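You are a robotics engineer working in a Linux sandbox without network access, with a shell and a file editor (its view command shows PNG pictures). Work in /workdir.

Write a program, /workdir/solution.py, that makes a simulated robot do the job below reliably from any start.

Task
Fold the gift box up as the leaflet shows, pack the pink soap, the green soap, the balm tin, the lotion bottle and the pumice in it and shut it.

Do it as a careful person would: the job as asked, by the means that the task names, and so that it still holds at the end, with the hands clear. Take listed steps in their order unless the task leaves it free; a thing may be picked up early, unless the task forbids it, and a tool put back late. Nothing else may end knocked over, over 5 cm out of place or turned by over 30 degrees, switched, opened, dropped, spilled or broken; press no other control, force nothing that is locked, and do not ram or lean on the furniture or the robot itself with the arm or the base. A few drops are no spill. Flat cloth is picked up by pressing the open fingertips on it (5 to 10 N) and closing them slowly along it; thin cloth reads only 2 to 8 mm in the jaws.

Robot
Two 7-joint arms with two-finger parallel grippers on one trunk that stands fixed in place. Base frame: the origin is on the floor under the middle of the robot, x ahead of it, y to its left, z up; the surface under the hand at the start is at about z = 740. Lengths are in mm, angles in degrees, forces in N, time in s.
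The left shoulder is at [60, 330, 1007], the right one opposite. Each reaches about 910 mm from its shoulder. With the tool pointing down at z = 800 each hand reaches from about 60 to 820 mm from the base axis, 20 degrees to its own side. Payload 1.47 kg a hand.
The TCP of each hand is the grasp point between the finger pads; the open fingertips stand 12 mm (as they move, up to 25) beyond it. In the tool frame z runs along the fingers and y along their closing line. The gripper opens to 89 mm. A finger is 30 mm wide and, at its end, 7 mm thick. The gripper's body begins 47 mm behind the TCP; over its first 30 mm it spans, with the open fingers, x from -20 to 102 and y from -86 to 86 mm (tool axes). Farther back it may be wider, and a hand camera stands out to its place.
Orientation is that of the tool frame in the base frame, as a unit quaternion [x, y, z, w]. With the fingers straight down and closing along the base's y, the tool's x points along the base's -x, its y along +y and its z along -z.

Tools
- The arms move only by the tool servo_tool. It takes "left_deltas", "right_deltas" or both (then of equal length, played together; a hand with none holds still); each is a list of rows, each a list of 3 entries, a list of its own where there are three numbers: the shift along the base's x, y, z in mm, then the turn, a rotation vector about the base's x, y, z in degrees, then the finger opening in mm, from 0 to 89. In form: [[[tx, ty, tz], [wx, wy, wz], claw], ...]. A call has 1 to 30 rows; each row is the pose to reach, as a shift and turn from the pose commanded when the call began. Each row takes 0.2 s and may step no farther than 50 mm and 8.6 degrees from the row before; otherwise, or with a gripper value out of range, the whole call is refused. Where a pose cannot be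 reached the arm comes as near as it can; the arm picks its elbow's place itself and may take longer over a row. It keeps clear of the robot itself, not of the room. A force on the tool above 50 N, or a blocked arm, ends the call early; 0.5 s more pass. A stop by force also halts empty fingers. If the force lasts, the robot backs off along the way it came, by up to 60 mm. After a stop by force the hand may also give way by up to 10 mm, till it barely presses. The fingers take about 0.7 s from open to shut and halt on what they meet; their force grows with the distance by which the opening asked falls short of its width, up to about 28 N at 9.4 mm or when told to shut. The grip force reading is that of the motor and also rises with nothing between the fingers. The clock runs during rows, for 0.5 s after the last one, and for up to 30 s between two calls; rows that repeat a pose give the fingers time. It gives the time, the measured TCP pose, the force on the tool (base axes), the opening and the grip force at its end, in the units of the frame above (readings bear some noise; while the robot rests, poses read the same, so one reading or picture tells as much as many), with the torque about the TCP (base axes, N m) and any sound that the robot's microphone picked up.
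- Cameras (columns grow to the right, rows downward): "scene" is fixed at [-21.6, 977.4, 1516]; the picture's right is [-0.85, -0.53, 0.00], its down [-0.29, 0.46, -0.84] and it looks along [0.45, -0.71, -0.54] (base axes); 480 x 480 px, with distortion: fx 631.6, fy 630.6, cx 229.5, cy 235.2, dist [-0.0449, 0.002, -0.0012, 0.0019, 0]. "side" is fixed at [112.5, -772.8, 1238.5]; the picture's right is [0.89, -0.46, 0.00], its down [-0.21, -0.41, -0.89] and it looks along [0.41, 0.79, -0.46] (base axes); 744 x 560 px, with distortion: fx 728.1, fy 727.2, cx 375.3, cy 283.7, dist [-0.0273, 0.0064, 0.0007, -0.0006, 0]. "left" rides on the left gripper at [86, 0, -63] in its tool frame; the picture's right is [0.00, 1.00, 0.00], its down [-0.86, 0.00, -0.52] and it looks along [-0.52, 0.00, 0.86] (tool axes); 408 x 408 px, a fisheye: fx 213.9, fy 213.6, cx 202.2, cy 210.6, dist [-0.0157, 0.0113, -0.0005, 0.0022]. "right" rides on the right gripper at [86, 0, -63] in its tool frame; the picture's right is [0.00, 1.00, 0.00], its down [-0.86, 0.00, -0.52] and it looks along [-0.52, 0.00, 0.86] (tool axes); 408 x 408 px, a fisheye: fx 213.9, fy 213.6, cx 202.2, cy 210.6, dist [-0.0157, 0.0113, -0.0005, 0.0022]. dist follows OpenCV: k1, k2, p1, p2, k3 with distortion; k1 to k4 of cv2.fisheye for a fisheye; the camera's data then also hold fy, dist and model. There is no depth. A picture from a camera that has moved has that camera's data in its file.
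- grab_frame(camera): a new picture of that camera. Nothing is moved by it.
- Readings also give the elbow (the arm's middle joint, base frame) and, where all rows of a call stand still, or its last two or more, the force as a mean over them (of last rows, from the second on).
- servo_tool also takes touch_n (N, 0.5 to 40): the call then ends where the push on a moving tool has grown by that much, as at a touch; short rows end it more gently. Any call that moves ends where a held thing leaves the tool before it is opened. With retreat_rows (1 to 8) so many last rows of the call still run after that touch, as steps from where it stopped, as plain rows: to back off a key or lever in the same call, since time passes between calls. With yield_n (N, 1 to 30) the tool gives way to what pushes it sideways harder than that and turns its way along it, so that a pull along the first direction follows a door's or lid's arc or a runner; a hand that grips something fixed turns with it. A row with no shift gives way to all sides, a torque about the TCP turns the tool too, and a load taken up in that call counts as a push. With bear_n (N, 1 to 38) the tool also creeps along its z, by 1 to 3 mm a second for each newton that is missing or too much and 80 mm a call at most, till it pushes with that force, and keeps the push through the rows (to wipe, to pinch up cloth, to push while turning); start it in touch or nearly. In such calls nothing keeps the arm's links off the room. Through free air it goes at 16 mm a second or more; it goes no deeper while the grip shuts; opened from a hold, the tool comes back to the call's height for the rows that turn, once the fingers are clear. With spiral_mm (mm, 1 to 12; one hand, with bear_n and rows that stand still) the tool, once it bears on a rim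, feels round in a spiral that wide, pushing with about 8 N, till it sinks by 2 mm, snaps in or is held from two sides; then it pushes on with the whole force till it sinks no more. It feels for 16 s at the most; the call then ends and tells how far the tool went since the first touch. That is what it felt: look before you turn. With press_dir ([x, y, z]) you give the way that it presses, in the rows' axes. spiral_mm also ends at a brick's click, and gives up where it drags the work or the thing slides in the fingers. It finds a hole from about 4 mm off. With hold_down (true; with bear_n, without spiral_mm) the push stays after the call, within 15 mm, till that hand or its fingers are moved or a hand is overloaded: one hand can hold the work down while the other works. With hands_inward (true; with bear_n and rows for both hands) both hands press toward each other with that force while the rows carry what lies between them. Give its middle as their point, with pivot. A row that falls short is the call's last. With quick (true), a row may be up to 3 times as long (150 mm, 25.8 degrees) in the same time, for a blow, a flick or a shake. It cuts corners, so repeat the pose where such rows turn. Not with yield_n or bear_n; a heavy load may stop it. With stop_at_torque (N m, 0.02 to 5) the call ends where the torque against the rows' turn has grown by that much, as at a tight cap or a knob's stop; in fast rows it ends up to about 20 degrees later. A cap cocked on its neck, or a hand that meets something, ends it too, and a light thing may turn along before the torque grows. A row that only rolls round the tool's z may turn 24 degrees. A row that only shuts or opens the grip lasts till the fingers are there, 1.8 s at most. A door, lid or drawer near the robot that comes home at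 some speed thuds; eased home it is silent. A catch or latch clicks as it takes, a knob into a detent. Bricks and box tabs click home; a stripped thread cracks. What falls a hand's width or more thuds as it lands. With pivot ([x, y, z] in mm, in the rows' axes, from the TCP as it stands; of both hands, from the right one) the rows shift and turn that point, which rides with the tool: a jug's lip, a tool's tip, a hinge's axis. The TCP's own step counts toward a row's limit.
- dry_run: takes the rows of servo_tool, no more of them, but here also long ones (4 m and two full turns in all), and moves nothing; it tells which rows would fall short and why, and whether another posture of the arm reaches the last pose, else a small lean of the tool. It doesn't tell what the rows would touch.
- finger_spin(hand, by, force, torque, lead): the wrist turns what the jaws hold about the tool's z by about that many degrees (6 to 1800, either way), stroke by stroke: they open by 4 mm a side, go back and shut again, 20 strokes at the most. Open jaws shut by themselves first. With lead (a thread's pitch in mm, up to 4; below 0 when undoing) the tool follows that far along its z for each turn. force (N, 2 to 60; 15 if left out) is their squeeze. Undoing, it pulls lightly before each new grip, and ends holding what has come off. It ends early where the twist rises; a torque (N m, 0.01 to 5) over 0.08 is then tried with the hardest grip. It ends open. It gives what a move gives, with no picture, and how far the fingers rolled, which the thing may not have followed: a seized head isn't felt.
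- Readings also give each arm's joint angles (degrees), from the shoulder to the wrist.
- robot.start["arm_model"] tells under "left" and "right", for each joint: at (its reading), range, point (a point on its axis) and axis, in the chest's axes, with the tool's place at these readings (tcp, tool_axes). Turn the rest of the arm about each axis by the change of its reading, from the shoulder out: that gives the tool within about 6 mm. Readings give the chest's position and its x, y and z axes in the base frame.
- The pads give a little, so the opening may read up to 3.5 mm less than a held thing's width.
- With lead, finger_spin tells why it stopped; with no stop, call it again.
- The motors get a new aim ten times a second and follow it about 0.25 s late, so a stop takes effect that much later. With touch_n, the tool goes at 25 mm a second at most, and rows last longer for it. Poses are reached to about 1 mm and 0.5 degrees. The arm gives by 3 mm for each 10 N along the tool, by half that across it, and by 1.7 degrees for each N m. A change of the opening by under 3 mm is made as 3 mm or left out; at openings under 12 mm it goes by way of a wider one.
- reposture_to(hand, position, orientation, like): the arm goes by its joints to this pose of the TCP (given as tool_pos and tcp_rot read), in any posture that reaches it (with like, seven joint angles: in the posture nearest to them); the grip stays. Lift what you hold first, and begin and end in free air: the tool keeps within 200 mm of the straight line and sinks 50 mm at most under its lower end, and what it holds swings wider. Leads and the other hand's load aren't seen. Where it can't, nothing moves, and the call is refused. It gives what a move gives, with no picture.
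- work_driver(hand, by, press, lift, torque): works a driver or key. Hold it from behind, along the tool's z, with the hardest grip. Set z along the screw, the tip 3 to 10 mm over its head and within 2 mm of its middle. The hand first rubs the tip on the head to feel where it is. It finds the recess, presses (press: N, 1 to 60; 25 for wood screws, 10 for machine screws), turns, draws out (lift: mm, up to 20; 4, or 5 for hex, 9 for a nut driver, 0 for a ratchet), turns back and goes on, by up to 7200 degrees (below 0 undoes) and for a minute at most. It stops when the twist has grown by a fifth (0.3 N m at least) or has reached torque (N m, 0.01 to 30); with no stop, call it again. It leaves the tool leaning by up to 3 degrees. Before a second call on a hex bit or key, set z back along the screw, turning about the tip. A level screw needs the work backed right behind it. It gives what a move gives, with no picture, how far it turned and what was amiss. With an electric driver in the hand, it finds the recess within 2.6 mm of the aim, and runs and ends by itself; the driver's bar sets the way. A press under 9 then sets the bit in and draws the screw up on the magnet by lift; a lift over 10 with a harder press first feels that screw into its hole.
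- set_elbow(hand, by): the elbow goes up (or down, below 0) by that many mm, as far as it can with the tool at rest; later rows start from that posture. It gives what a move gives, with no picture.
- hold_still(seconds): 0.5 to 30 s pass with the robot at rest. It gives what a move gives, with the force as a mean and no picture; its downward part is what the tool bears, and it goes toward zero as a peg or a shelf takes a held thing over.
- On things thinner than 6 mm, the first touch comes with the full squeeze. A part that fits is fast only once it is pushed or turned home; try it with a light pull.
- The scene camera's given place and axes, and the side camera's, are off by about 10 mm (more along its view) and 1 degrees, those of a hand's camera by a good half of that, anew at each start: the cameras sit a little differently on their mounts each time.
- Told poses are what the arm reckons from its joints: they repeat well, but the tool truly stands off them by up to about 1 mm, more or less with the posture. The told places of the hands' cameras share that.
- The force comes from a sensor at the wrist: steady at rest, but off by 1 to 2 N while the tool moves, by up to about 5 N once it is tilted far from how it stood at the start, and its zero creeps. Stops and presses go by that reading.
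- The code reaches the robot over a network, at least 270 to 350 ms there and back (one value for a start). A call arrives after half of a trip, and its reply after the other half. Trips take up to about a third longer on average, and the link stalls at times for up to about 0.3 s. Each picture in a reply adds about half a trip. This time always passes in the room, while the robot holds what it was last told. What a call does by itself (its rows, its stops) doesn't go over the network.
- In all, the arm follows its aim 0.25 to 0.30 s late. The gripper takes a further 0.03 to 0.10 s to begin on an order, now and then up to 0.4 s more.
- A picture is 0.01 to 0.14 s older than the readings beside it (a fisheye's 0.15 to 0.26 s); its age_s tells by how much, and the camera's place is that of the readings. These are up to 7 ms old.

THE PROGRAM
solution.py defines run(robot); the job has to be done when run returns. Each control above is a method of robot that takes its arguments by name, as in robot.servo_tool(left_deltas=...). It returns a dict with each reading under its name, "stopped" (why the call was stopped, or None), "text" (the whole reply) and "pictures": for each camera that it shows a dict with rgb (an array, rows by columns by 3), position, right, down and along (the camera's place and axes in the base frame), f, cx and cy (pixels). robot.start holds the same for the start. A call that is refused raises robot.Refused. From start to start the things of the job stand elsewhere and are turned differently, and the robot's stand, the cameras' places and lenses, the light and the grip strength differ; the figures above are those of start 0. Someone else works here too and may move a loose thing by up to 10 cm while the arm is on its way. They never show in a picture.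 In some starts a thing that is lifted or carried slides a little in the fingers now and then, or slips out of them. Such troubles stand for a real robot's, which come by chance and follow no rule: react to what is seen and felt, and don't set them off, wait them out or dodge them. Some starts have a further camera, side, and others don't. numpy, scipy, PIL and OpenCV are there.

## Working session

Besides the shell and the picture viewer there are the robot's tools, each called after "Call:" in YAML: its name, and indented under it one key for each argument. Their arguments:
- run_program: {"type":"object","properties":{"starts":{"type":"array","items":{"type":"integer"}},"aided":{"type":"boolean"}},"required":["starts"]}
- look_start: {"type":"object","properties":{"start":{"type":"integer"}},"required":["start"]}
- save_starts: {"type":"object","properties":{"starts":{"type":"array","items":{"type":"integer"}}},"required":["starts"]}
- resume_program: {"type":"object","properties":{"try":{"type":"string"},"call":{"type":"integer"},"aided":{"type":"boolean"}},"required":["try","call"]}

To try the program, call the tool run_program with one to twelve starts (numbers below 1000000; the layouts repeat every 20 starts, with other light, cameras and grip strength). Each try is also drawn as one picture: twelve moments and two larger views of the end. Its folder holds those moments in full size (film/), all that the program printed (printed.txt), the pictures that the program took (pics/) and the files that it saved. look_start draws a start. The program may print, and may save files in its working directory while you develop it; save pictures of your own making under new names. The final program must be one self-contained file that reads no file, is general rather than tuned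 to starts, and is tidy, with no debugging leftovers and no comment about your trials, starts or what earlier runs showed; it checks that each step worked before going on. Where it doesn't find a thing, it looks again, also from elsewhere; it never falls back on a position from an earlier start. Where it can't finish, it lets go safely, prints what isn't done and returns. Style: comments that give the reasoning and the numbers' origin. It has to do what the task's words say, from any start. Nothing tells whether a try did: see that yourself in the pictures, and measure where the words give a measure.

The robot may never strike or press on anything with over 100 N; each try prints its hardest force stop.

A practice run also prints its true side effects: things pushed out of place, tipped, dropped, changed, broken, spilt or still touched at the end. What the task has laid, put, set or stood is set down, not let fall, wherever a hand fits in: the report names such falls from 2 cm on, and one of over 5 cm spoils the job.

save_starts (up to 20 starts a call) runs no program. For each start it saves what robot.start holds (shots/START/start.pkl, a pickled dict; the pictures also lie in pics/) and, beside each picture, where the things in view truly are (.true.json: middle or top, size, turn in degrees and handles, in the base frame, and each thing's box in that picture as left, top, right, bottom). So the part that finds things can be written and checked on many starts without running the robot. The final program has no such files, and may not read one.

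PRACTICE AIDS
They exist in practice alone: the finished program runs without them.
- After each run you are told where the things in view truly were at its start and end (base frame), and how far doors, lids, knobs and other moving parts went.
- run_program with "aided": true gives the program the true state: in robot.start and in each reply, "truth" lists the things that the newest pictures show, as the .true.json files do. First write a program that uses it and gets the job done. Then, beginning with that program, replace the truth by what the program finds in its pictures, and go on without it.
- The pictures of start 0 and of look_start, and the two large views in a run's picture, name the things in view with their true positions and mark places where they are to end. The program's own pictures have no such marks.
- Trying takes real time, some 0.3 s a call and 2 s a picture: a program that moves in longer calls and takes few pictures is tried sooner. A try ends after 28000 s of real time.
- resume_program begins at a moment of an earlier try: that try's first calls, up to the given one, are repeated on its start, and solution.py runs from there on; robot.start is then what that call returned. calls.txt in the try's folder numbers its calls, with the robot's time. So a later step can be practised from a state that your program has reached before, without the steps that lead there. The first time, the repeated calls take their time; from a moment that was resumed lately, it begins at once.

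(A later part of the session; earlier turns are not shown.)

Call:
run_program:
  starts: [0,1,2,3]
  aided: true

```text
start 0: the program ran to its end; ended at 1001 s after 481 calls; force stops 0; side effects: none; picture: runs/048_start0/film.png
truly, at the start (base frame, mm): gift box middle [453.0, 130.0, 741.0], turned -54.0 degrees; pink soap middle [478.0, -309.0, 759.0], turned -30.0 degrees; gift box inside top [454.0, 131.0, 743.0], turned -54.0 degrees; green soap middle [622.0, -300.0, 759.0], turned -30.0 degrees; balm tin middle [579.0, -373.0, 758.0], turned -30.0 degrees; lotion bottle middle [522.0, -242.0, 759.0], turned -30.0 degrees; pumice middle [566.0, -176.0, 759.0], turned -30.0 degrees; gift box right side middle [525.0, 33.0, 741.0], turned to 0.0 degrees (shut 90.0, open 0.0); gift box front wall middle [374.0, 72.0, 741.0], turned to -0.0 degrees (shut 90.0, open 0.0); gift box right front ear middle [444.0, -26.0, 741.0], turned to -0.0 degrees (shut 90.0, open 0.0); gift box wall top middle [352.0, 55.0, 741.0], turned to -0.0 degrees (shut 90.0, open 0.0); gift box inner wall middle [330.0, 39.0, 741.0], turned to -0.0 degrees (shut 90.0, open 0.0); gift box back wall middle [532.0, 188.0, 741.0], turned to -0.0 degrees (shut 90.0, open 0.0); gift box right back ear middle [603.0, 91.0, 741.0], turned to 0.0 degrees (shut 90.0, open 0.0); gift box left side middle [381.0, 227.0, 741.0], turned to 0.0 degrees (shut 90.0, open 0.0); gift box left front ear middle [301.0, 168.0, 741.0], turned to -0.0 degrees (shut 90.0, open 0.0)
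truly, at the end (base frame, mm): gift box middle [422.0, 159.0, 741.0], turned -86.0 degrees; pink soap middle [391.0, 210.0, 753.0], turned 3.0 degrees; gift box inside top [424.0, 159.0, 743.0], turned -86.0 degrees; green soap middle [398.0, 106.0, 753.0], turned 4.0 degrees; balm tin middle [459.0, 117.0, 752.0], turned 94.0 degrees; lotion bottle middle [522.0, -242.0, 759.0], turned -30.0 degrees; pumice middle [566.0, -176.0, 759.0], turned -30.0 degrees; gift box left lid wing middle [576.0, 275.0, 826.0], turned to 41.9 degrees (shut 90.0, open 0.0); gift box right lid wing middle [588.0, 66.0, 828.0], turned to 51.6 degrees (shut 90.0, open 0.0); gift box right side middle [429.0, 62.0, 766.0], turned to 88.7 degrees (shut 90.0, open 0.0); gift box left side middle [416.0, 256.0, 766.0], turned to 89.5 degrees (shut 90.0, open 0.0); gift box left back ear middle [487.0, 233.0, 766.0], turned to 92.2 degrees (shut 90.0, open 0.0); gift box right back ear middle [496.0, 94.0, 766.0], turned to 93.0 degrees (shut 90.0, open 0.0); gift box right front ear middle [356.0, 87.0, 766.0], turned to 89.6 degrees (shut 90.0, open 0.0); gift box lid flap middle [628.0, 172.0, 870.0], turned to 98.7 degrees (shut 90.0, open 0.0); gift box lid middle [588.0, 170.0, 815.0], turned to -1.7 degrees (shut 90.0, open 0.0)
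truly, parts that move: gift box right side turns from 90 (shut) to 0 (open) degrees: 0 at the start, 0 to 138.4 on the way, 88.7 at the end; gift box front wall turns from 90 (shut) to 0 (open) degrees: -0 at the start, -0.1 to 90.7 on the way, 89.5 at the end; gift box right front ear turns from 90 (shut) to 0 (open) degrees: -0 at the start, -8 to 155.5 on the way, 89.6 at the end; gift box wall top turns from 90 (shut) to 0 (open) degrees: -0 at the start, -0 to 81.9 on the way, 80.5 at the end; gift box inner wall turns from 90 (shut) to 0 (open) degrees: -0 at the start, -0 to 122.7 on the way, 98.5 at the end; gift box back wall turns from 90 (shut) to 0 (open) degrees: -0 at the start, -0.3 to 84.2 on the way, 39.6 at the end; gift box right back ear turns from 90 (shut) to 0 (open) degrees: 0 at the start, -8 to 162.2 on the way, 93 at the end; gift box left side turns from 90 (shut) to 0 (open) degrees: 0 at the start, 0 to 141.1 on the way, 89.5 at the end
[442] trying again: the lotion bottle is no longer where it was seen
[457] trying again: the lotion bottle is no longer where it was seen
[472] trying again: the lotion bottle is no longer where it was seen
[481] not done: dev: tries

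start 1: the program ran to its end; ended at 1058 s after 489 calls; force stops 0; side effects: none; picture: runs/048_start1/film.png
truly, at the start (base frame, mm): gift box middle [415.0, 181.0, 741.0], turned -68.0 degrees; pink soap middle [388.0, -167.0, 759.0], turned -56.0 degrees; gift box inside top [416.0, 182.0, 743.0], turned -68.0 degrees; green soap middle [521.0, -222.0, 759.0], turned -56.0 degrees; balm tin middle [451.0, -270.0, 758.0], turned -56.0 degrees; lotion bottle middle [457.0, -127.0, 759.0], turned -56.0 degrees; pumice middle [526.0, -86.0, 759.0], turned -56.0 degrees; gift box back wall middle [506.0, 217.0, 741.0], turned to -0.0 degrees (shut 90.0, open 0.0); gift box right side middle [459.0, 69.0, 741.0], turned to 0.0 degrees (shut 90.0, open 0.0); gift box front wall middle [323.0, 145.0, 741.0], turned to -0.0 degrees (shut 90.0, open 0.0); gift box right back ear middle [550.0, 105.0, 741.0], turned to 0.0 degrees (shut 90.0, open 0.0); gift box wall top middle [298.0, 135.0, 741.0], turned to -0.0 degrees (shut 90.0, open 0.0); gift box fittings board middle [502.0, -175.0, 744.0], turned -56.0 degrees; gift box left side middle [371.0, 293.0, 741.0], turned to 0.0 degrees (shut 90.0, open 0.0); gift box right front ear middle [366.0, 32.0, 741.0], turned to -0.0 degrees (shut 90.0, open 0.0); gift box inner wall middle [273.0, 125.0, 741.0], turned to 0.0 degrees (shut 90.0, open 0.0)
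truly, at the end (base frame, mm): gift box middle [354.0, 219.0, 741.0], turned -87.0 degrees; pink soap middle [320.0, 272.0, 753.0], turned 2.0 degrees; gift box inside top [355.0, 219.0, 743.0], turned -87.0 degrees; green soap middle [330.0, 167.0, 753.0], turned 4.0 degrees; balm tin middle [391.0, 179.0, 752.0], turned 52.0 degrees; lotion bottle middle [384.0, 252.0, 753.0], turned -86.0 degrees; pumice middle [330.0, 222.0, 753.0], turned 4.0 degrees; gift box right lid wing middle [361.0, 126.0, 770.0], turned to 87.7 degrees (shut 90.0, open 0.0); gift box left lid wing middle [350.0, 312.0, 770.0], turned to 87.7 degrees (shut 90.0, open 0.0); gift box right side middle [359.0, 122.0, 766.0], turned to 89.3 degrees (shut 90.0, open 0.0); gift box left side middle [348.0, 315.0, 766.0], turned to 89.5 degrees (shut 90.0, open 0.0); gift box left back ear middle [419.0, 293.0, 766.0], turned to 92.1 degrees (shut 90.0, open 0.0); gift box right back ear middle [427.0, 153.0, 766.0], turned to 92.4 degrees (shut 90.0, open 0.0); gift box lid middle [358.0, 219.0, 788.0], turned to 90.6 degrees (shut 90.0, open 0.0); gift box right front ear middle [287.0, 147.0, 766.0], turned to 89.6 degrees (shut 90.0, open 0.0); gift box left front ear middle [279.0, 282.0, 766.0], turned to 89.6 degrees (shut 90.0, open 0.0)
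truly, parts that move: gift box back wall turns from 90 (shut) to 0 (open) degrees: -0 at the start, -0.4 to 90.6 on the way, 90.6 at the end; gift box right side turns from 90 (shut) to 0 (open) degrees: 0 at the start, 0 to 139.7 on the way, 89.3 at the end; gift box front wall turns from 90 (shut) to 0 (open) degrees: -0 at the start, -0.1 to 90.7 on the way, 89.5 at the end; gift box right back ear turns from 90 (shut) to 0 (open) degrees: 0 at the start, -10.7 to 160.8 on the way, 92.4 at the end; gift box wall top turns from 90 (shut) to 0 (open) degrees: -0 at the start, -0 to 81.2 on the way, 79.5 at the end; gift box left side turns from 90 (shut) to 0 (open) degrees: 0 at the start, 0 to 140.4 on the way, 89.5 at the end; gift box right front ear turns from 90 (shut) to 0 (open) degrees: -0 at the start, -10.8 to 154.9 on the way, 89.6 at the end; gift box inner wall turns from 90 (shut) to 0 (open) degrees: 0 at the start, 0 to 125.8 on the way, 99.5 at the end

start 2: the program ran to its end; ended at 1041 s after 484 calls; force stops 0; side effects: none; picture: runs/048_start2/film.png
truly, at the start (base frame, mm): gift box middle [433.0, 160.0, 741.0], turned -115.0 degrees; pink soap middle [545.0, -208.0, 759.0], turned 173.0 degrees; gift box inside top [435.0, 159.0, 743.0], turned -115.0 degrees; green soap middle [416.0, -273.0, 759.0], turned 173.0 degrees; balm tin middle [426.0, -188.0, 758.0], turned 173.0 degrees; lotion bottle middle [530.0, -287.0, 759.0], turned 173.0 degrees; pumice middle [515.0, -365.0, 759.0], turned 173.0 degrees; gift box fittings board middle [464.0, -289.0, 744.0], turned 173.0 degrees; gift box back wall middle [522.0, 118.0, 741.0], turned to -0.0 degrees (shut 90.0, open 0.0); gift box right back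 ear middle [471.0, 9.0, 741.0], turned to 0.0 degrees (shut 90.0, open 0.0); gift box lid middle [606.0, 79.0, 741.0], turned to 0.0 degrees (shut 90.0, open 0.0); gift box right lid wing middle [562.0, -22.0, 741.0], turned to 0.0 degrees (shut 90.0, open 0.0); gift box right side middle [382.0, 51.0, 741.0], turned to 0.0 degrees (shut 90.0, open 0.0); gift box left back ear middle [573.0, 228.0, 741.0], turned to 0.0 degrees (shut 90.0, open 0.0); gift box left lid wing middle [656.0, 177.0, 741.0], turned to 0.0 degrees (shut 90.0, open 0.0); gift box left side middle [484.0, 269.0, 741.0], turned to 0.0 degrees (shut 90.0, open 0.0)
truly, at the end (base frame, mm): gift box middle [385.0, 134.0, 741.0], turned -86.0 degrees; pink soap middle [357.0, 186.0, 753.0], turned 3.0 degrees; gift box inside top [387.0, 134.0, 743.0], turned -86.0 degrees; green soap middle [365.0, 81.0, 753.0], turned 3.0 degrees; balm tin middle [423.0, 93.0, 752.0], turned -77.0 degrees; lotion bottle middle [530.0, -287.0, 759.0], turned 173.0 degrees; pumice middle [515.0, -365.0, 759.0], turned 173.0 degrees; gift box left lid wing middle [533.0, 250.0, 831.0], turned to 42.1 degrees (shut 90.0, open 0.0); gift box right lid wing middle [546.0, 42.0, 832.0], turned to 52.3 degrees (shut 90.0, open 0.0); gift box right side middle [392.0, 37.0, 766.0], turned to 88.6 degrees (shut 90.0, open 0.0); gift box left side middle [379.0, 231.0, 766.0], turned to 89.2 degrees (shut 90.0, open 0.0); gift box left back ear middle [450.0, 209.0, 766.0], turned to 92.3 degrees (shut 90.0, open 0.0); gift box right back ear middle [459.0, 69.0, 766.0], turned to 93.4 degrees (shut 90.0, open 0.0); gift box lid flap middle [582.0, 148.0, 878.0], turned to 100.5 degrees (shut 90.0, open 0.0); gift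 box lid middle [546.0, 145.0, 820.0], turned to 0.2 degrees (shut 90.0, open 0.0); gift box right front ear middle [319.0, 61.0, 766.0], turned to 89.6 degrees (shut 90.0, open 0.0)
truly, parts that move: gift box back wall turns from 90 (shut) to 0 (open) degrees: -0 at the start, -0.2 to 86.5 on the way, 41.7 at the end; gift box right back ear turns from 90 (shut) to 0 (open) degrees: 0 at the start, -8.7 to 161.1 on the way, 93.4 at the end; gift box lid turns from 90 (shut) to 0 (open) degrees: 0 at the start, -0.3 to 2.7 on the way, 0.2 at the end; gift box right lid wing turns from 90 (shut) to 0 (open) degrees: 0 at the start, 0 to 90 on the way, 52.3 at the end; gift box right side turns from 90 (shut) to 0 (open) degrees: 0 at the start, 0 to 138.7 on the way, 88.6 at the end; gift box left back ear turns from 90 (shut) to 0 (open) degrees: 0 at the start, -10.9 to 160.9 on the way, 92.3 at the end; gift box left lid wing turns from 90 (shut) to 0 (open) degrees: 0 at the start, 0 to 86 on the way, 42.1 at the end; gift box left side turns from 90 (shut) to 0 (open) degrees: 0 at the start, 0 to 139.8 on the way, 89.2 at the end
[269] trying again: the edge of the flap slipped off the finger
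[446] trying again: the lotion bottle is no longer where it was seen
[460] trying again: the lotion bottle is no longer where it was seen
[474] trying again: the lotion bottle is no longer where it was seen
[484] not done: dev: tries

start 3: the program ran to its end; ended at 1127 s after 538 calls; force stops 0; side effects: none; picture: runs/048_start3/film.png
truly, at the start (base frame, mm): gift box middle [479.0, 242.0, 741.0], turned -57.0 degrees; pink soap middle [599.0, -132.0, 759.0], turned 110.0 degrees; gift box inside top [480.0, 243.0, 743.0], turned -57.0 degrees; green soap middle [484.0, -45.0, 759.0], turned 110.0 degrees; balm tin middle [564.0, -17.0, 758.0], turned 110.0 degrees; lotion bottle middle [522.0, -154.0, 759.0], turned 110.0 degrees; pumice middle [445.0, -176.0, 759.0], turned 110.0 degrees; gift box front wall middle [397.0, 188.0, 741.0], turned to -0.0 degrees (shut 90.0, open 0.0); gift box wall top middle [374.0, 173.0, 741.0], turned to -0.0 degrees (shut 90.0, open 0.0); gift box inner wall middle [352.0, 158.0, 741.0], turned to -0.0 degrees (shut 90.0, open 0.0); gift box right front ear middle [462.0, 87.0, 741.0], turned to -0.0 degrees (shut 90.0, open 0.0); gift box left front ear middle [329.0, 288.0, 741.0], turned to -0.0 degrees (shut 90.0, open 0.0); gift box right side middle [545.0, 142.0, 741.0], turned to 0.0 degrees (shut 90.0, open 0.0); gift box left side middle [412.0, 343.0, 741.0], turned to 0.0 degrees (shut 90.0, open 0.0); gift box fittings board middle [491.0, -96.0, 744.0], turned 110.0 degrees; gift box back wall middle [561.0, 296.0, 741.0], turned to -0.0 degrees (shut 90.0, open 0.0)
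truly, at the end (base frame, mm): gift box middle [358.0, 219.0, 741.0], turned -87.0 degrees; pink soap middle [326.0, 272.0, 753.0], turned -178.0 degrees; gift box inside top [360.0, 219.0, 743.0], turned -87.0 degrees; green soap middle [335.0, 165.0, 753.0], turned -177.0 degrees; balm tin middle [394.0, 176.0, 752.0], turned -143.0 degrees; lotion bottle middle [387.0, 266.0, 753.0], turned 93.0 degrees; pumice middle [335.0, 223.0, 753.0], turned -176.0 degrees; gift box right lid wing middle [365.0, 126.0, 771.0], turned to 87.6 degrees (shut 90.0, open 0.0); gift box left lid wing middle [355.0, 311.0, 771.0], turned to 87.7 degrees (shut 90.0, open 0.0); gift box right side middle [364.0, 122.0, 766.0], turned to 89.1 degrees (shut 90.0, open 0.0); gift box left side middle [353.0, 315.0, 766.0], turned to 89.4 degrees (shut 90.0, open 0.0); gift box left back ear middle [424.0, 292.0, 766.0], turned to 92.6 degrees (shut 90.0, open 0.0); gift box right back ear middle [432.0, 153.0, 766.0], turned to 92.3 degrees (shut 90.0, open 0.0); gift box lid middle [363.0, 219.0, 789.0], turned to 89.6 degrees (shut 90.0, open 0.0); gift box right front ear middle [291.0, 147.0, 766.0], turned to 89.6 degrees (shut 90.0, open 0.0); gift box left front ear middle [284.0, 282.0, 766.0], turned to 89.6 degrees (shut 90.0, open 0.0)
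truly, parts that move: gift box front wall turns from 90 (shut) to 0 (open) degrees: -0 at the start, -0.2 to 90.6 on the way, 89.5 at the end; gift box wall top turns from 90 (shut) to 0 (open) degrees: -0 at the start, -0 to 82.3 on the way, 80.6 at the end; gift box inner wall turns from 90 (shut) to 0 (open) degrees: -0 at the start, -0 to 122.6 on the way, 98.4 at the end; gift box right front ear turns from 90 (shut) to 0 (open) degrees: -0 at the start, -10.8 to 157.6 on the way, 89.6 at the end; gift box left front ear turns from 90 (shut) to 0 (open) degrees: -0 at the start, -10.7 to 156.1 on the way, 89.6 at the end; gift box right side turns from 90 (shut) to 0 (open) degrees: 0 at the start, 0 to 139.7 on the way, 89.1 at the end; gift box left side turns from 90 (shut) to 0 (open) degrees: 0 at the start, 0 to 139.7 on the way, 89.4 at the end; gift box back wall turns from 90 (shut) to 0 (open) degrees: -0 at the start, -0.2 to 90.6 on the way, 90.6 at the end
[492] trying again: the wings did not go in
```

```bash
cd /workdir; ls; ls dev src; wc -l src/*; cat dev/mk.py; cat dev/debug.py
```

```text
__pycache__
dev
m.png
m2.png
m_left.png
m_scene.png
m_side.png
pics
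runs
shots
solution.py
src
start0
t_sum.py
dev:
arm.py
base0.py
base1.py
cal.pkl
cam.py
clear.py
debug.py
e1.py
e10.py
e11.py
e12.py
e13.py
e14.py
e15.py
e16.py
e17.py
e18.py
e2.py
e3.py
e4.py
e5.py
e6.py
e7.py
e8.py
e9.py
grid.py
lib.py
mk.py
mk.sh
mont.py
prim.py
rooms.pkl
src_bak_0610
t.py
t_arm.py
t_cal.py
t_cal2.py
t_cal3.py
t_col.py
t_gap.py
t_lim.py
t_lot.py
t_opt.py
t_out.py
t_plan.py
t_room.py
tops.py

src:
00_head.py
10_geom.py
20_vision.py
25_room.py
30_arms.py
40_steps.py
50_plan.py
60_job.py
   35 src/00_head.py
  146 src/10_geom.py
  221 src/20_vision.py
  106 src/25_room.py
  232 src/30_arms.py
  375 src/40_steps.py
   74 src/50_plan.py
  265 src/60_job.py
 1454 total
"""mk.py [final] [resume=state.pkl] [stop=groups left] [v=name,name]"""
import sys,glob,base64,py_compile
a=dict(x.split('=',1) if '=' in x else (x,1) for x in sys.argv[1:])
src=''.join(open(f).read() for f in sorted(glob.glob('/workdir/src/[0-9]*.py')))
if 'final' not in a:
    src+=f"\nMAX_TRIES={a.get('tries',9)}\nSTOP_AT={a.get('stop')}\nVERBOSE={a['v'].split(',') if 'v' in a else []}\n"+open('/workdir/dev/debug.py').read()
    if 'extra' in a: src+=open(a['extra']).read()
    src+=f"\nRESUME={base64.b64encode(open(a['resume'],'rb').read()) if 'resume' in a else None}\n"
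open('/workdir/solution.py','w').write(src); py_compile.compile('/workdir/solution.py',doraise=True); print(len(src.splitlines()),'lines')

# ================================================================ development only
import pickle,base64,zlib,traceback,time as _time
np.set_printoptions(precision=1,suppress=True,linewidth=220)
class Spy:
    def __init__(s,r,n=0): s.r=r; s.n=n; s.start=r.start; s.Refused=r.Refused; s.T={}; s.fresh={}; s.t=r.start['time']; s.note(r.start)
    def note(s,o):
        for t in o.get('truth') or []: s.T[t['name'].replace('gift box ','').replace('lid wing','wing').replace('lid flap','flap')]=t
    def __getattr__(s,name):
        def call(**kw):
            o=getattr(s.r,name)(**kw); s.n+=1; s.t=o.get('time',s.t); s.note(o)
            x=[l for l in o['text'].split('\n') if not l.startswith(('left_','right_','chest','time','stopped','stops so','picture','truth')) and 'joints allow' not in l and name!='grab_frame']
            if x or (o.get('stopped') and 'touch_n' not in kw): print(f'   ~[{s.n}]',(o.get('stopped') or '')[:150],[l[:160] for l in x])
            return o
        return call
SPY=None
_print=print
def print(*a):
    with open('log.txt','a') as f: _print(*a,file=f)
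    if str(a[0]).startswith(('trying','not done','Traceback')): _print(f'[{SPY.n}]',*[str(x)[:600 if 'Traceback' in str(x) else 70] for x in a])
def P(*a): print(f'[{SPY.n} {SPY.t:.0f}s]',*a)
def ab(k): return ''.join(w[0] for w in k.split()) if ' ' in k else k[:2]
def show(job,tag):
    b=job.box; o=f'{tag} box {b.centre[:2]} {b.yaw:.1f}'; T=SPY.T
    if 'gift box' in T: t=T['gift box']; o+=f" err {b.local(np.array(t['centre'],float))[:2]*-1} {wrap(b.yaw-t['yaw']):.1f}"+(f" TILT {t['tilt']}" if t.get('tilt') else '')
    o+=' '+' '.join(f"{ab(k)}={a:.0f}"+(f"/{T[k]['now']:.0f}" if k in T and 'now' in T[k] else '') for k,a in b.folds.items() if k not in job.locked and (a>3 or T.get(k,{}).get('now',0)>3))
    P(o)
def wrap_(cls,name,before=None,after=None):
    f=getattr(cls,name)
    def g(self,*a,**k):
        if before: before(self,*a,**k)
        r=f(self,*a,**k)
        if after: after(self,r,*a,**k)
        return r
    setattr(cls,name,g)
JOB=None
def loc_after(job,r,views,steps=()):
    h,d=agreement(views,job.box); show(job,f"  {'see' if r else 'LOST'}{len(views)} {h}/{d}")
wrap_(Job,'locate',after=loc_after)
def save(job,choices,later=()):
    P('== group',[s.name for s in choices[0].steps] if len(choices)==1 else 'first side')
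    dump(job)
    if STOP_AT is not None and (len(job.groups) or 9)<=STOP_AT: raise Failed('dev stop')
def dump(job,*a):
    r=job.room; st=dict(n=SPY.n,mounts=job.mounts,box=(*job.box.centre[:2],job.box.yaw,job.box.folds),locked=job.locked,seen=job.seen,left=len(job.groups),first=getattr(job,'first',None),
        room=(r.edge,r.low.astype(np.int16),r.tall.astype(np.int16)),aim={h:tuple(p) for h,p in job.rig.aim.items()})
    open(f'state_{SPY.n:03d}.pkl','wb').write(zlib.compress(pickle.dumps(st)))
def co(job,group):
    global TRIES
    dump(job); P('  carry_out'); TRIES[group.steps[0].name]=TRIES.get(group.steps[0].name,0)+1
    if TRIES[group.steps[0].name]>MAX_TRIES: raise Failed('dev: tries')
TRIES={}
wrap_(Job,'carry_out',before=co)
def fin(job,r,choices,later=()):
    if len(choices)>1: job.first=r.steps[0].name.split()[0]
wrap_(Job,'finish',before=save,after=fin)
wrap_(Job,'survey',after=lambda job,r:(show(job,'survey'),P('edge',job.room.edge,{h:m.round(2).tolist() for h,m in job.mounts.items()},{k:v[:2].round().tolist() for k,v in job.seen.items()})))
def tipinfo(h):
    g=JOB.rig; return f"{h[0]} tip {JOB.box.local(g.tip(h))} F {g.force(h)@JOB.box.basis} w {g.read(h,'width')}"
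wrap_(Job,'hold',after=lambda job,r,s,f:P('  hold',tipinfo(s.hand)))
for c in (Flap,Ear,Upright,FrontWall,BackWall,Pack,Shut): wrap_(c,'work',before=lambda s,job:P('  step',s.name,s.hand))
wrap_(Job,'let_go',before=lambda job:P('  at upset',tipinfo('left'),'|',tipinfo('right')))
wrap_(Job,'make_room',before=lambda job,g:P(f'  spare {spare(g[0],job.box,job.room):.0f}'))
wrap_(Rig,'jump',before=lambda g,h,p:P('  jump',h))
wrap_(Rig,'make_way',after=lambda g,r,h,z:r and P('  parked',h))
wrap_(Rig,'grip',after=lambda g,r,h,w:P('   grip',w,tipinfo(h)))
def found(job,r,name):
    t=SPY.T.get(name); P(f'   found {name} misfit {r[0].misfit:.1f} base {r[1]}',r[0].place[:2],round(r[0].yaw),*((np.array(t['centre']),t['yaw']) if t else ()))
wrap_(Job,'find',after=found)
wrap_(Job,'look_inside',after=lambda job,r:P('   inside',r,{k[:3]:(job.box.local(np.array(SPY.T[k]['centre'],float)).round().tolist(),round(wrap(SPY.T[k]['yaw']-job.box.yaw))) for k in LOOKS if k in SPY.T and k in r}))
def verbose(g,r,ways,*a,**k):
    if JOB.box is not None and any(t in CUR or t=='all' for t in VERBOSE) and CUR!='inspect':
        P('      ',' | '.join(tipinfo(h) for h in ways),[x for x in k if x in('touch_n','bear_n')] or '',' '.join(f"{ab(n)}={t['now']:.0f}" for n,t in SPY.T.items() if 'now' in t and abs(t['now'])>1 and n not in JOB.locked))
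CUR=''
def setcur(s,job):
    global CUR; CUR=s.name
for c in (Flap,Ear,Upright,FrontWall,BackWall,Pack,Shut): wrap_(c,'work',before=setcur)
wrap_(Job,'inspect',before=lambda job,steps=():globals().__setitem__('CUR','inspect'))
wrap_(Rig,'play',after=verbose)
_Job=Job; _run=run
class Job(_Job):
    def __init__(s,robot):
        global JOB; super().__init__(robot); JOB=s
    def run(s):
        try:
            if not RESUME: return super().run()
            st=pickle.loads(zlib.decompress(base64.b64decode(RESUME))); SPY.n=st['n']
            s.mounts,s.box,s.locked,s.seen=st['mounts'],Box(*st['box']),st['locked'],st['seen']; s.rig.aim={h:Pose(*p) for h,p in st['aim'].items()}
            r=s.room=s.rig.room=Room.__new__(Room); r.plan=Plan((480,100),620,3.0); r.edge,r.low,r.tall=st['room'][0],st['room'][1].astype(float),st['room'][2].astype(float)
            s.first=st['first']
            if s.first: s.groups=later_groups(s.first)[-st['left']:]
            s.go_on()
        except Failed: raise
        except Exception: print(traceback.format_exc()[-900:].join(['Traceback ',''])); raise
def run(robot):
    global SPY; SPY=Spy(robot); _run(SPY); P('end')
```

```bash
cd /workdir; cat src/00_head.py src/10_geom.py src/20_vision.py
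```

```text
"""Fold the gift box as the leaflet shows, pack the five things in it and shut it.

One hand holds the blank down while a shut fingertip of the other lifts a
panel by its cut edge and folds it past upright, since card springs back by
about half.  The hand cameras calibrate themselves on the flat blank and then
follow the box by fitting a hinged model of it to its yellow outline, which
also tells how far each fold has stayed.

Lengths are in mm, angles in degrees, forces in N.  Box frame: origin on the
table under the middle of the floor, X toward the right side, Y toward the lid.
"""
import math
from collections import namedtuple
from functools import lru_cache

import cv2
import numpy as np
from scipy.optimize import least_squares
from scipy.spatial.transform import Rotation

TABLE = 740.0                      # height of the table, from the task
UP = np.array([0.0, 0.0, 1.0])
HANDS = ("left", "right")
OTHER = {"left": "right", "right": "left"}
SIGN = {"left": -1, "right": 1}    # sign of X on that side of the box


class Upset(Exception):
    """A move went otherwise than planned: the hands must come up and look before anything is tried again."""


class Failed(Exception):
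    """The job cannot be finished."""


# ---------------------------------------------------------------- geometry

def sind(a):
    return math.sin(math.radians(a))


def cosd(a):
    return math.cos(math.radians(a))


def wrap(a):
    return (a + 180) % 360 - 180


def heading(a):
    """Level unit vector at azimuth a."""
    return np.array([cosd(a), sind(a), 0.0])


def unit(v):
    return v / np.linalg.norm(v)


def azimuth(v):
    return math.degrees(math.atan2(v[1], v[0]))


def turn(vector):
    return Rotation.from_rotvec(np.asarray(vector, float), degrees=True).as_matrix()


def turn_vector(matrix):
    return Rotation.from_matrix(matrix).as_rotvec(degrees=True)


def tool_axes(camera, lean=0.0, toward=0.0):
    """Fingers down, the camera on the side of azimuth `camera`, the body leaning toward an azimuth."""
    return turn(heading(toward + 90) * lean) @ turn(UP * camera) @ np.diag([1.0, -1.0, -1.0])


def split_axes(axes):
    """The reverse of tool_axes: the camera's azimuth, and the lean as a rotation vector."""
    body = -axes[:, 2]
    axis = np.cross(UP, body)
    size = np.linalg.norm(axis)
    lean = axis / size * math.degrees(math.atan2(size, body[2])) if size > 1e-9 else np.zeros(3)
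    return azimuth((turn(-lean) @ axes)[:, 0]), lean


def both_ways(half):
    """An outline that is symmetric in X, from its right half."""
    return half + [(-x, y) for x, y in reversed(half)]


# The blank as measured in rectified pictures.  Each panel has its parent, a point of its crease,
# the azimuth in which it points away from that crease, and its outline, all lying flat.
CARD = 2.6
SIDE_X, WALL_Y, EAR_Y, WING_X = 96.5, 74.1, 70.6, 92.0
TOP_Y, INNER_Y, LID_Y, FLAP_Y = -121.8, -129.2, 122.1, 260.2
SIDE_LENGTH, INNER_EDGE, FLAP_LENGTH, WING_LENGTH = 48.0, -176.0, 39.5, 40.0
PANELS = {
    "floor": (None, (0, 0), 0, both_ways([(SIDE_X, -WALL_Y), (SIDE_X, WALL_Y)])),
    "front wall": ("floor", (0, -WALL_Y), -90, both_ways([(96.5, TOP_Y), (96.5, -WALL_Y)])),
    "wall top": ("front wall", (0, TOP_Y), -90, both_ways([(94, INNER_Y), (94, TOP_Y)])),
    "inner wall": ("wall top", (0, INNER_Y), -90, both_ways(
        [(35, INNER_EDGE), (37, -179), (70, -179), (72, INNER_EDGE), (91.2, INNER_EDGE), (93.8, INNER_Y)])),
    "back wall": ("floor", (0, WALL_Y), 90, both_ways([(96.5, WALL_Y), (96.5, LID_Y)])),
    "lid": ("back wall", (0, LID_Y), 90, both_ways([(WING_X, LID_Y), (WING_X, FLAP_Y)])),
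    "flap": ("lid", (0, FLAP_Y), 90, both_ways([(87.3, FLAP_Y), (75.6, FLAP_Y + FLAP_LENGTH)])),
}
for _side, _s in SIGN.items():
    for _name, _parent, (_x, _y), _out, _outline in (
            ("side", "floor", (SIDE_X, 0), 90 - 90 * _s,
             [(SIDE_X, -EAR_Y), (144.5, -EAR_Y), (144.5, EAR_Y), (SIDE_X, EAR_Y)]),
            ("front ear", _side + " side", (120, -EAR_Y), -90,
             [(99, -EAR_Y), (99, -131.5), (133, -131.5), (142.7, -112), (142.7, -EAR_Y)]),
            ("back ear", _side + " side", (120, EAR_Y), 90,
             [(99, EAR_Y), (99, 125.6), (133, 125.6), (142.7, 106), (142.7, EAR_Y)]),
            ("wing", "lid", (WING_X, 190), 90 - 90 * _s,
             [(WING_X, 127.3), (111, 136.5), (123.5, 154), (132, 174), (132, 238), (WING_X, 253.7)])):
        PANELS[f"{_side} {_name}"] = (_parent, (_s * _x, _y), _out, [(_s * x, y) for x, y in _outline])


def rim_samples(spacing=5.0):
    """Points along all panel rims in the card's middle plane: panel number, place, outward direction."""
    rows = []
    for number, (_, _, _, outline) in enumerate(PANELS.values()):
        corners = np.array(outline, float)
        sense = np.sign(cv2.contourArea(corners.astype(np.float32), True))
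        for a, b in zip(corners, np.roll(corners, -1, axis=0)):
            length = np.linalg.norm(b - a)
            out = sense * np.array([b[1] - a[1], a[0] - b[0]]) / length
            count = max(1, round(length / spacing))
            rows += [[number, *(a + (b - a) * i / count), CARD / 2, *out, 0, i > 0] for i in range(count)]
    rows = np.array(rows)
    return rows[:, 0].astype(int), rows[:, 1:4], rows[:, 4:7], rows[:, 7] > 0


RIM_PANEL, RIM_POINT, RIM_OUT, RIM_STRAIGHT = rim_samples()


@lru_cache(maxsize=64)
def panel_frames(angles):
    """For each panel, the rotation and the shift in the box frame that take it from flat to folded."""
    frames = {None: (np.eye(3), np.zeros(3))}
    for (name, (parent, crease, out, _)), angle in zip(PANELS.items(), angles):
        axes, shift = frames[parent]
        folded = axes @ turn(heading(out - 90) * angle)
        frames[name] = (folded, shift + (axes - folded) @ [*crease, CARD / 2])
    return np.array([frames[name][0] for name in PANELS]), np.array([frames[name][1] for name in PANELS])


class Box:
    """Where the box lies on the table, and the angle of each of its creases."""

    def __init__(self, x, y, yaw, folds=None):
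        self.centre, self.yaw = np.array([x, y, TABLE]), yaw
        self.X, self.Y = heading(yaw), heading(yaw + 90)
        self.basis = np.array([self.X, self.Y, UP]).T
        self.folds = {**dict.fromkeys(PANELS, 0.0), **(folds or {})}

    def at(self, x, y, z=0.0):
        return self.centre + self.basis @ [x, y, z]

    def local(self, point):
        return (point - self.centre) @ self.basis

    def toward(self, angle):
        return heading(self.yaw + angle)

    def moved(self, x, y, yaw):
        return Box(x, y, yaw, self.folds)

    def folded(self, folds):
        return Box(*self.centre[:2], self.yaw, {**self.folds, **folds})

    def frames(self):
        axes, shift = panel_frames(tuple(self.folds.values()))
        return self.basis @ axes, self.centre + shift @ self.basis.T

    def place(self, panel=RIM_PANEL, flat=RIM_POINT):
        """Where points of the flat blank are now; by default all the rim samples."""
        axes, shift = self.frames()
        return np.einsum("nij,nj->ni", axes[panel], flat) + shift[panel]


# ---------------------------------------------------------------- seeing the box

LENS_CIRCLE = 232      # px; the fisheye's picture is black from about 240 px off its middle
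BODY_ROW = 335         # px; from here down the gripper's own body fills the picture


def sample(image, uv):
    uv = uv.astype(np.float32)
    flat = uv.reshape(-1, uv.shape[-2], 2)
    found = cv2.remap(image, flat[..., 0], flat[..., 1], cv2.INTER_LINEAR)
    return found.reshape(uv.shape[:-1] + image.shape[2:])


def woody(tones):
    """Wood or card.  All else on the table is at least 0.11 less yellow than wood, or far greener."""
    return tones[..., 1] + 0.7 * np.minimum(tones[..., 0], 0) > -0.14


class View:
    """A picture from a hand's camera."""

    def __init__(self, hand, picture, mount):
        self.hand = hand
        self.rgb = np.asarray(picture["rgb"], np.float32)
        self.told = (np.array(picture["position"], float), Rotation.from_matrix(
            np.array([picture[k] for k in ("right", "down", "along")], float).T).as_matrix())
        self.focal = np.array([picture["f"], picture["fy"]])
        self.middle = np.array([picture["cx"], picture["cy"]])
        self.lens = picture["dist"]
        self.mount_at(mount)
        # Green minus blue, over the brightness, is blind to shadows: about 0.27 on the card, 0.1 on wood.
        bright = self.rgb.sum(axis=2)
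        self.yellow = (self.rgb[..., 1] - self.rgb[..., 2]) / (bright + 20)
        rows, columns = np.indices(bright.shape)
        self.inside = (np.hypot(columns - self.middle[0], rows - self.middle[1]) < LENS_CIRCLE) & (rows < BODY_ROW)
        # Black things (the fingers, above all) hide what is behind them and tint the pixels next to them.
        black = (bright < 150) & (cv2.blur(self.yellow, (3, 3)) < 0.18)
        black = cv2.morphologyEx(black.astype(np.uint8), cv2.MORPH_OPEN, np.ones((3, 3)))
        self.clear = (self.inside & (cv2.dilate(black, np.ones((5, 5))) == 0)).astype(np.float32)

    def mount_at(self, mount):
        """mount: the camera's shift and turn against its told pose, and by how many px edges bleed."""
        position, axes = self.told
        self.position, self.axes, self.bleed = position + axes @ mount[:3], axes @ turn(mount[3:6]), mount[6]

    def project(self, points):
        seen = (points - self.position) @ self.axes
        radius = np.hypot(seen[..., 0], seen[..., 1]) + 1e-9
        angle = np.arctan2(radius, seen[..., 2])
        angle = angle * np.polyval([*self.lens[3::-1], 1], angle ** 2)
        return seen[..., :2] * (angle / radius)[..., None] * self.focal + self.middle

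    def silhouette(self, box, scale=2):
        uv = self.project(box.place())
        mask = np.zeros((scale * self.rgb.shape[0], scale * self.rgb.shape[1]), np.uint8)
        for number in range(len(PANELS)):
            corners = np.round((scale * (uv[RIM_PANEL == number] + 0.5) - 0.5) * 16).astype(np.int32)
            cv2.fillPoly(mask, [corners], 255, shift=4)
        return cv2.resize(mask, self.rgb.shape[1::-1], interpolation=cv2.INTER_AREA).astype(np.float32) / 255

    def card_level(self):
        """The yellowness half way between the table's and the card's, which the colour cast shifts."""
        values = cv2.blur(self.yellow, (3, 3))[self.clear > 0]
        level = 0.19
        for _ in range(3):
            card, wood = values[values > level], values[(values <= level) & (values > 0.04)]
            if min(len(card), len(wood)) > 300:
                level = (np.median(card) + np.median(wood)) / 2
        return level

    def tones(self):
        """Redness, yellowness and brightness as logarithms against the table's wood: free of cast and exposure."""
        red, green, blue = np.log(cv2.blur(self.rgb, (3, 3)) + 5).transpose(2, 0, 1)
        tones = np.dstack([red - green, green - blue, green])
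        wood = (self.clear > 0) & (self.yellow > 0.055) & (self.yellow < self.card_level())
        return tones - np.median(tones[wood], axis=0) if wood.sum() > 300 else tones - np.float32([0.15, 0.28, 5.16])


class Plan:
    """A square grid of points on a level plane; rows run along x, columns along y."""

    def __init__(self, centre, reach, step, height=0.0):
        self.step = step
        span = np.arange(-round(reach / step), round(reach / step) + 1) * step
        x, y = np.meshgrid(centre[0] + span, centre[1] + span, indexing="ij")
        self.points = np.stack([x, y, np.full_like(x, TABLE + height)], axis=-1)

    def of(self, view, image):
        return sample(image, view.project(self.points))


def search_box(view, box, reach, yaw_range):
    """The pose near `box` at which its silhouette covers the most card and the least table."""
    step, size = 5.0, 340.0       # the blank reaches 320 mm from the middle of its floor
    card = np.where(cv2.blur(view.yellow, (3, 3)) > view.card_level(), 1, -1).astype(np.float32) * view.clear
    seen = Plan(box.centre, size + reach, step).of(view, card)
    # A view from straight above the box's middle would lose the parallax of the raised panels.
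    shape = Plan(box.centre, size, step).of(view, view.silhouette(box))
    if max(abs(angle) for angle in box.folds.values()) < 5:
        shape = np.zeros_like(shape)
        cells = (box.place()[:, 1::-1] - box.centre[1::-1] + size) / step
        for number in range(len(PANELS)):
            cv2.fillPoly(shape, [np.round(cells[RIM_PANEL == number] * 16).astype(np.int32)], 1, shift=4)
    best = (-np.inf, box)
    for angle in np.arange(-yaw_range, yaw_range + 1, 3.0):
        spin = cv2.getRotationMatrix2D((size / step, size / step), angle, 1)
        score = cv2.matchTemplate(seen, cv2.warpAffine(shape, spin, shape.shape), cv2.TM_CCORR)
        row, column = np.unravel_index(score.argmax(), score.shape)
        if score.max() > best[0]:
            shift = (np.array([row, column]) - (len(score) - 1) / 2) * step
            best = (score.max(), box.moved(*(box.centre[:2] + shift), wrap(box.yaw + angle)))
    return best[1]


def find_edges(view, box, width):
    """Pair the rim samples that lie on the box's silhouette with the card's edge within `width` px.

    Returns their panels, their places on the flat blank, the edge points and the outward normals in the
    picture, and the panels of all the samples at which an edge should have shown.
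    """
    axes, _ = box.frames()
    axes = axes[RIM_PANEL]
    points = box.place()
    uv = view.project(points)
    along = view.project(points + np.einsum("nij,nj->ni", axes, np.cross(UP, RIM_OUT))) - uv
    normal = along[:, ::-1] * [1, -1] / (np.linalg.norm(along, axis=1)[:, None] + 1e-9)
    outward = view.project(points + np.einsum("nij,nj->ni", axes, RIM_OUT)) - uv
    normal *= np.where((normal * outward).sum(axis=1) < 0, -1, 1)[:, None]
    # Of the card's two faces, the one whose rim sticks out farther makes the silhouette.
    face = view.project(points + axes[:, :, 2] * CARD / 2) - uv
    side = np.where((normal * face).sum(axis=1) < 0, -1, 1)[:, None]
    flat, uv = RIM_POINT + side * UP * CARD / 2, uv + side * face

    offsets = np.arange(-width - 3, width + 3.01, 0.5)
    line = uv[:, None] + offsets[:, None] * normal[:, None]
    drawn = sample(view.silhouette(box), line)
    due = (RIM_STRAIGHT & (drawn[:, (offsets > 1.4) & (offsets < 5)].max(axis=1) < 0.3)
           & (drawn[:, (offsets < -2) & (offsets > -5)].min(axis=1) > 0.7)
           & (sample(view.clear, line)[:, abs(offsets) < 5].min(axis=1) > 0.99))
    profile = sample(view.yellow, line)
    # Means over 1.5 to 3 px to either side of each candidate place, clear of the lens's blur.
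    windows = np.lib.stride_tricks.sliding_window_view(profile, 13, axis=1)
    inner, outer = windows[..., :4].mean(axis=2), windows[..., -4:].mean(axis=2)
    drop = windows[..., :6].mean(axis=2) - windows[..., 7:].mean(axis=2)
    level = view.card_level()
    drop = np.where((inner > level) & (outer < level), drop - 0.002 * abs(offsets[6:-6]), 0)
    rows, best = np.arange(len(uv)), drop.argmax(axis=1)
    inner, outer = inner[rows, best], outer[rows, best]
    share = (windows[rows, best, 3:10] - outer[:, None]) / np.maximum(inner - outer, 1e-3)[:, None]
    offset = offsets[6:-6][best] + 0.5 * (np.clip(share, 0, 1).sum(axis=1) - 3.5)
    found = due & (drop[rows, best] > 0.06)
    return (RIM_PANEL[found], flat[found], (uv + offset[:, None] * normal)[found], normal[found]), RIM_PANEL[due]


def edge_errors(view, box, edges):
    panel, flat, uv, normal = edges
    return ((view.project(box.place(panel, flat)) - uv) * normal).sum(axis=1) + view.bleed


def fit_box(views, box, loose=None, mount=None, widths=(9, 5, 3, 3)):
    """Fit the box's pose to the outline in the views.

    `loose` names creases to fit as well, each with how far it may be from its angle in `box`.  With
    `mount`, the views are of one camera, whose mount is fitted too and changed in place.
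    """
    loose = loose or {}
    count = 3 + len(loose)
    values = np.array([*box.centre[:2], box.yaw, *(box.folds[name] for name in loose)])
    spread = np.array([100, 100, 30, *loose.values()], float)
    prior = values.copy()
    if mount is not None:       # the task gives about 6 mm and 0.6 degrees for all three axes together
        values, prior = np.append(values, mount), np.append(prior, np.zeros(7))
        spread = np.append(spread, [4, 4, 4, 0.33, 0.33, 0.33, 0.5])

    def apply(values):
        if mount is not None:
            mount[:] = values[count:]
            for view in views:
                view.mount_at(mount)
        return box.moved(*values[:3]).folded(dict(zip(loose, values[3:count])))

    def errors(values, pairs, scale):
        trial = apply(values)
        off = np.concatenate([edge_errors(view, trial, edges) for view, edges in zip(views, pairs)])
        # Cauchy's loss, as some edges belong to something else.  All edges of a view share the arm's
        # error of pose, so each counts far less than its own sharpness would allow.
        off = 0.2 * np.sign(off) * scale * np.sqrt(np.log1p((off / scale) ** 2))
        return np.concatenate([off, (values - prior) / spread])

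    for width in widths:
        pairs = [find_edges(view, apply(values), width)[0] for view in views]
        values = least_squares(errors, values, args=(pairs, width / 4), x_scale=spread, max_nfev=8).x
    return apply(values)


def agreement(views, box, panels=PANELS):
    """How many rim samples of these panels lie on the card's edge, and how many of them are in view."""
    numbers = [list(PANELS).index(name) for name in panels]
    hits = due = 0
    for view in views:
        edges, expected = find_edges(view, box, 3)
        hits += np.isin(edges[0][abs(edge_errors(view, box, edges)) < 1.5], numbers).sum()
        due += np.isin(expected, numbers).sum()
    return hits, due


def likeliest(views, box, outcomes):
    """Of the ways in which the box may be folded, the one that covers the most card and the least table."""
    cards = []
    for view in views:
        card = cv2.blur(view.yellow, (3, 3)) > view.card_level()
        cards.append(np.where(card, 1, -1) * view.clear * (card | woody(view.tones())))

    def score(folds):
        # A panel that stands within the others' silhouette tells nothing: then it is taken to be as expected.
        doubt = 1.5 * sum(abs(angle - box.folds[name]) for name, angle in folds.items())
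        return sum((view.silhouette(box.folded(folds)) * card).sum() for view, card in zip(views, cards)) - doubt

    return box.folded(max(outcomes, key=score))
```

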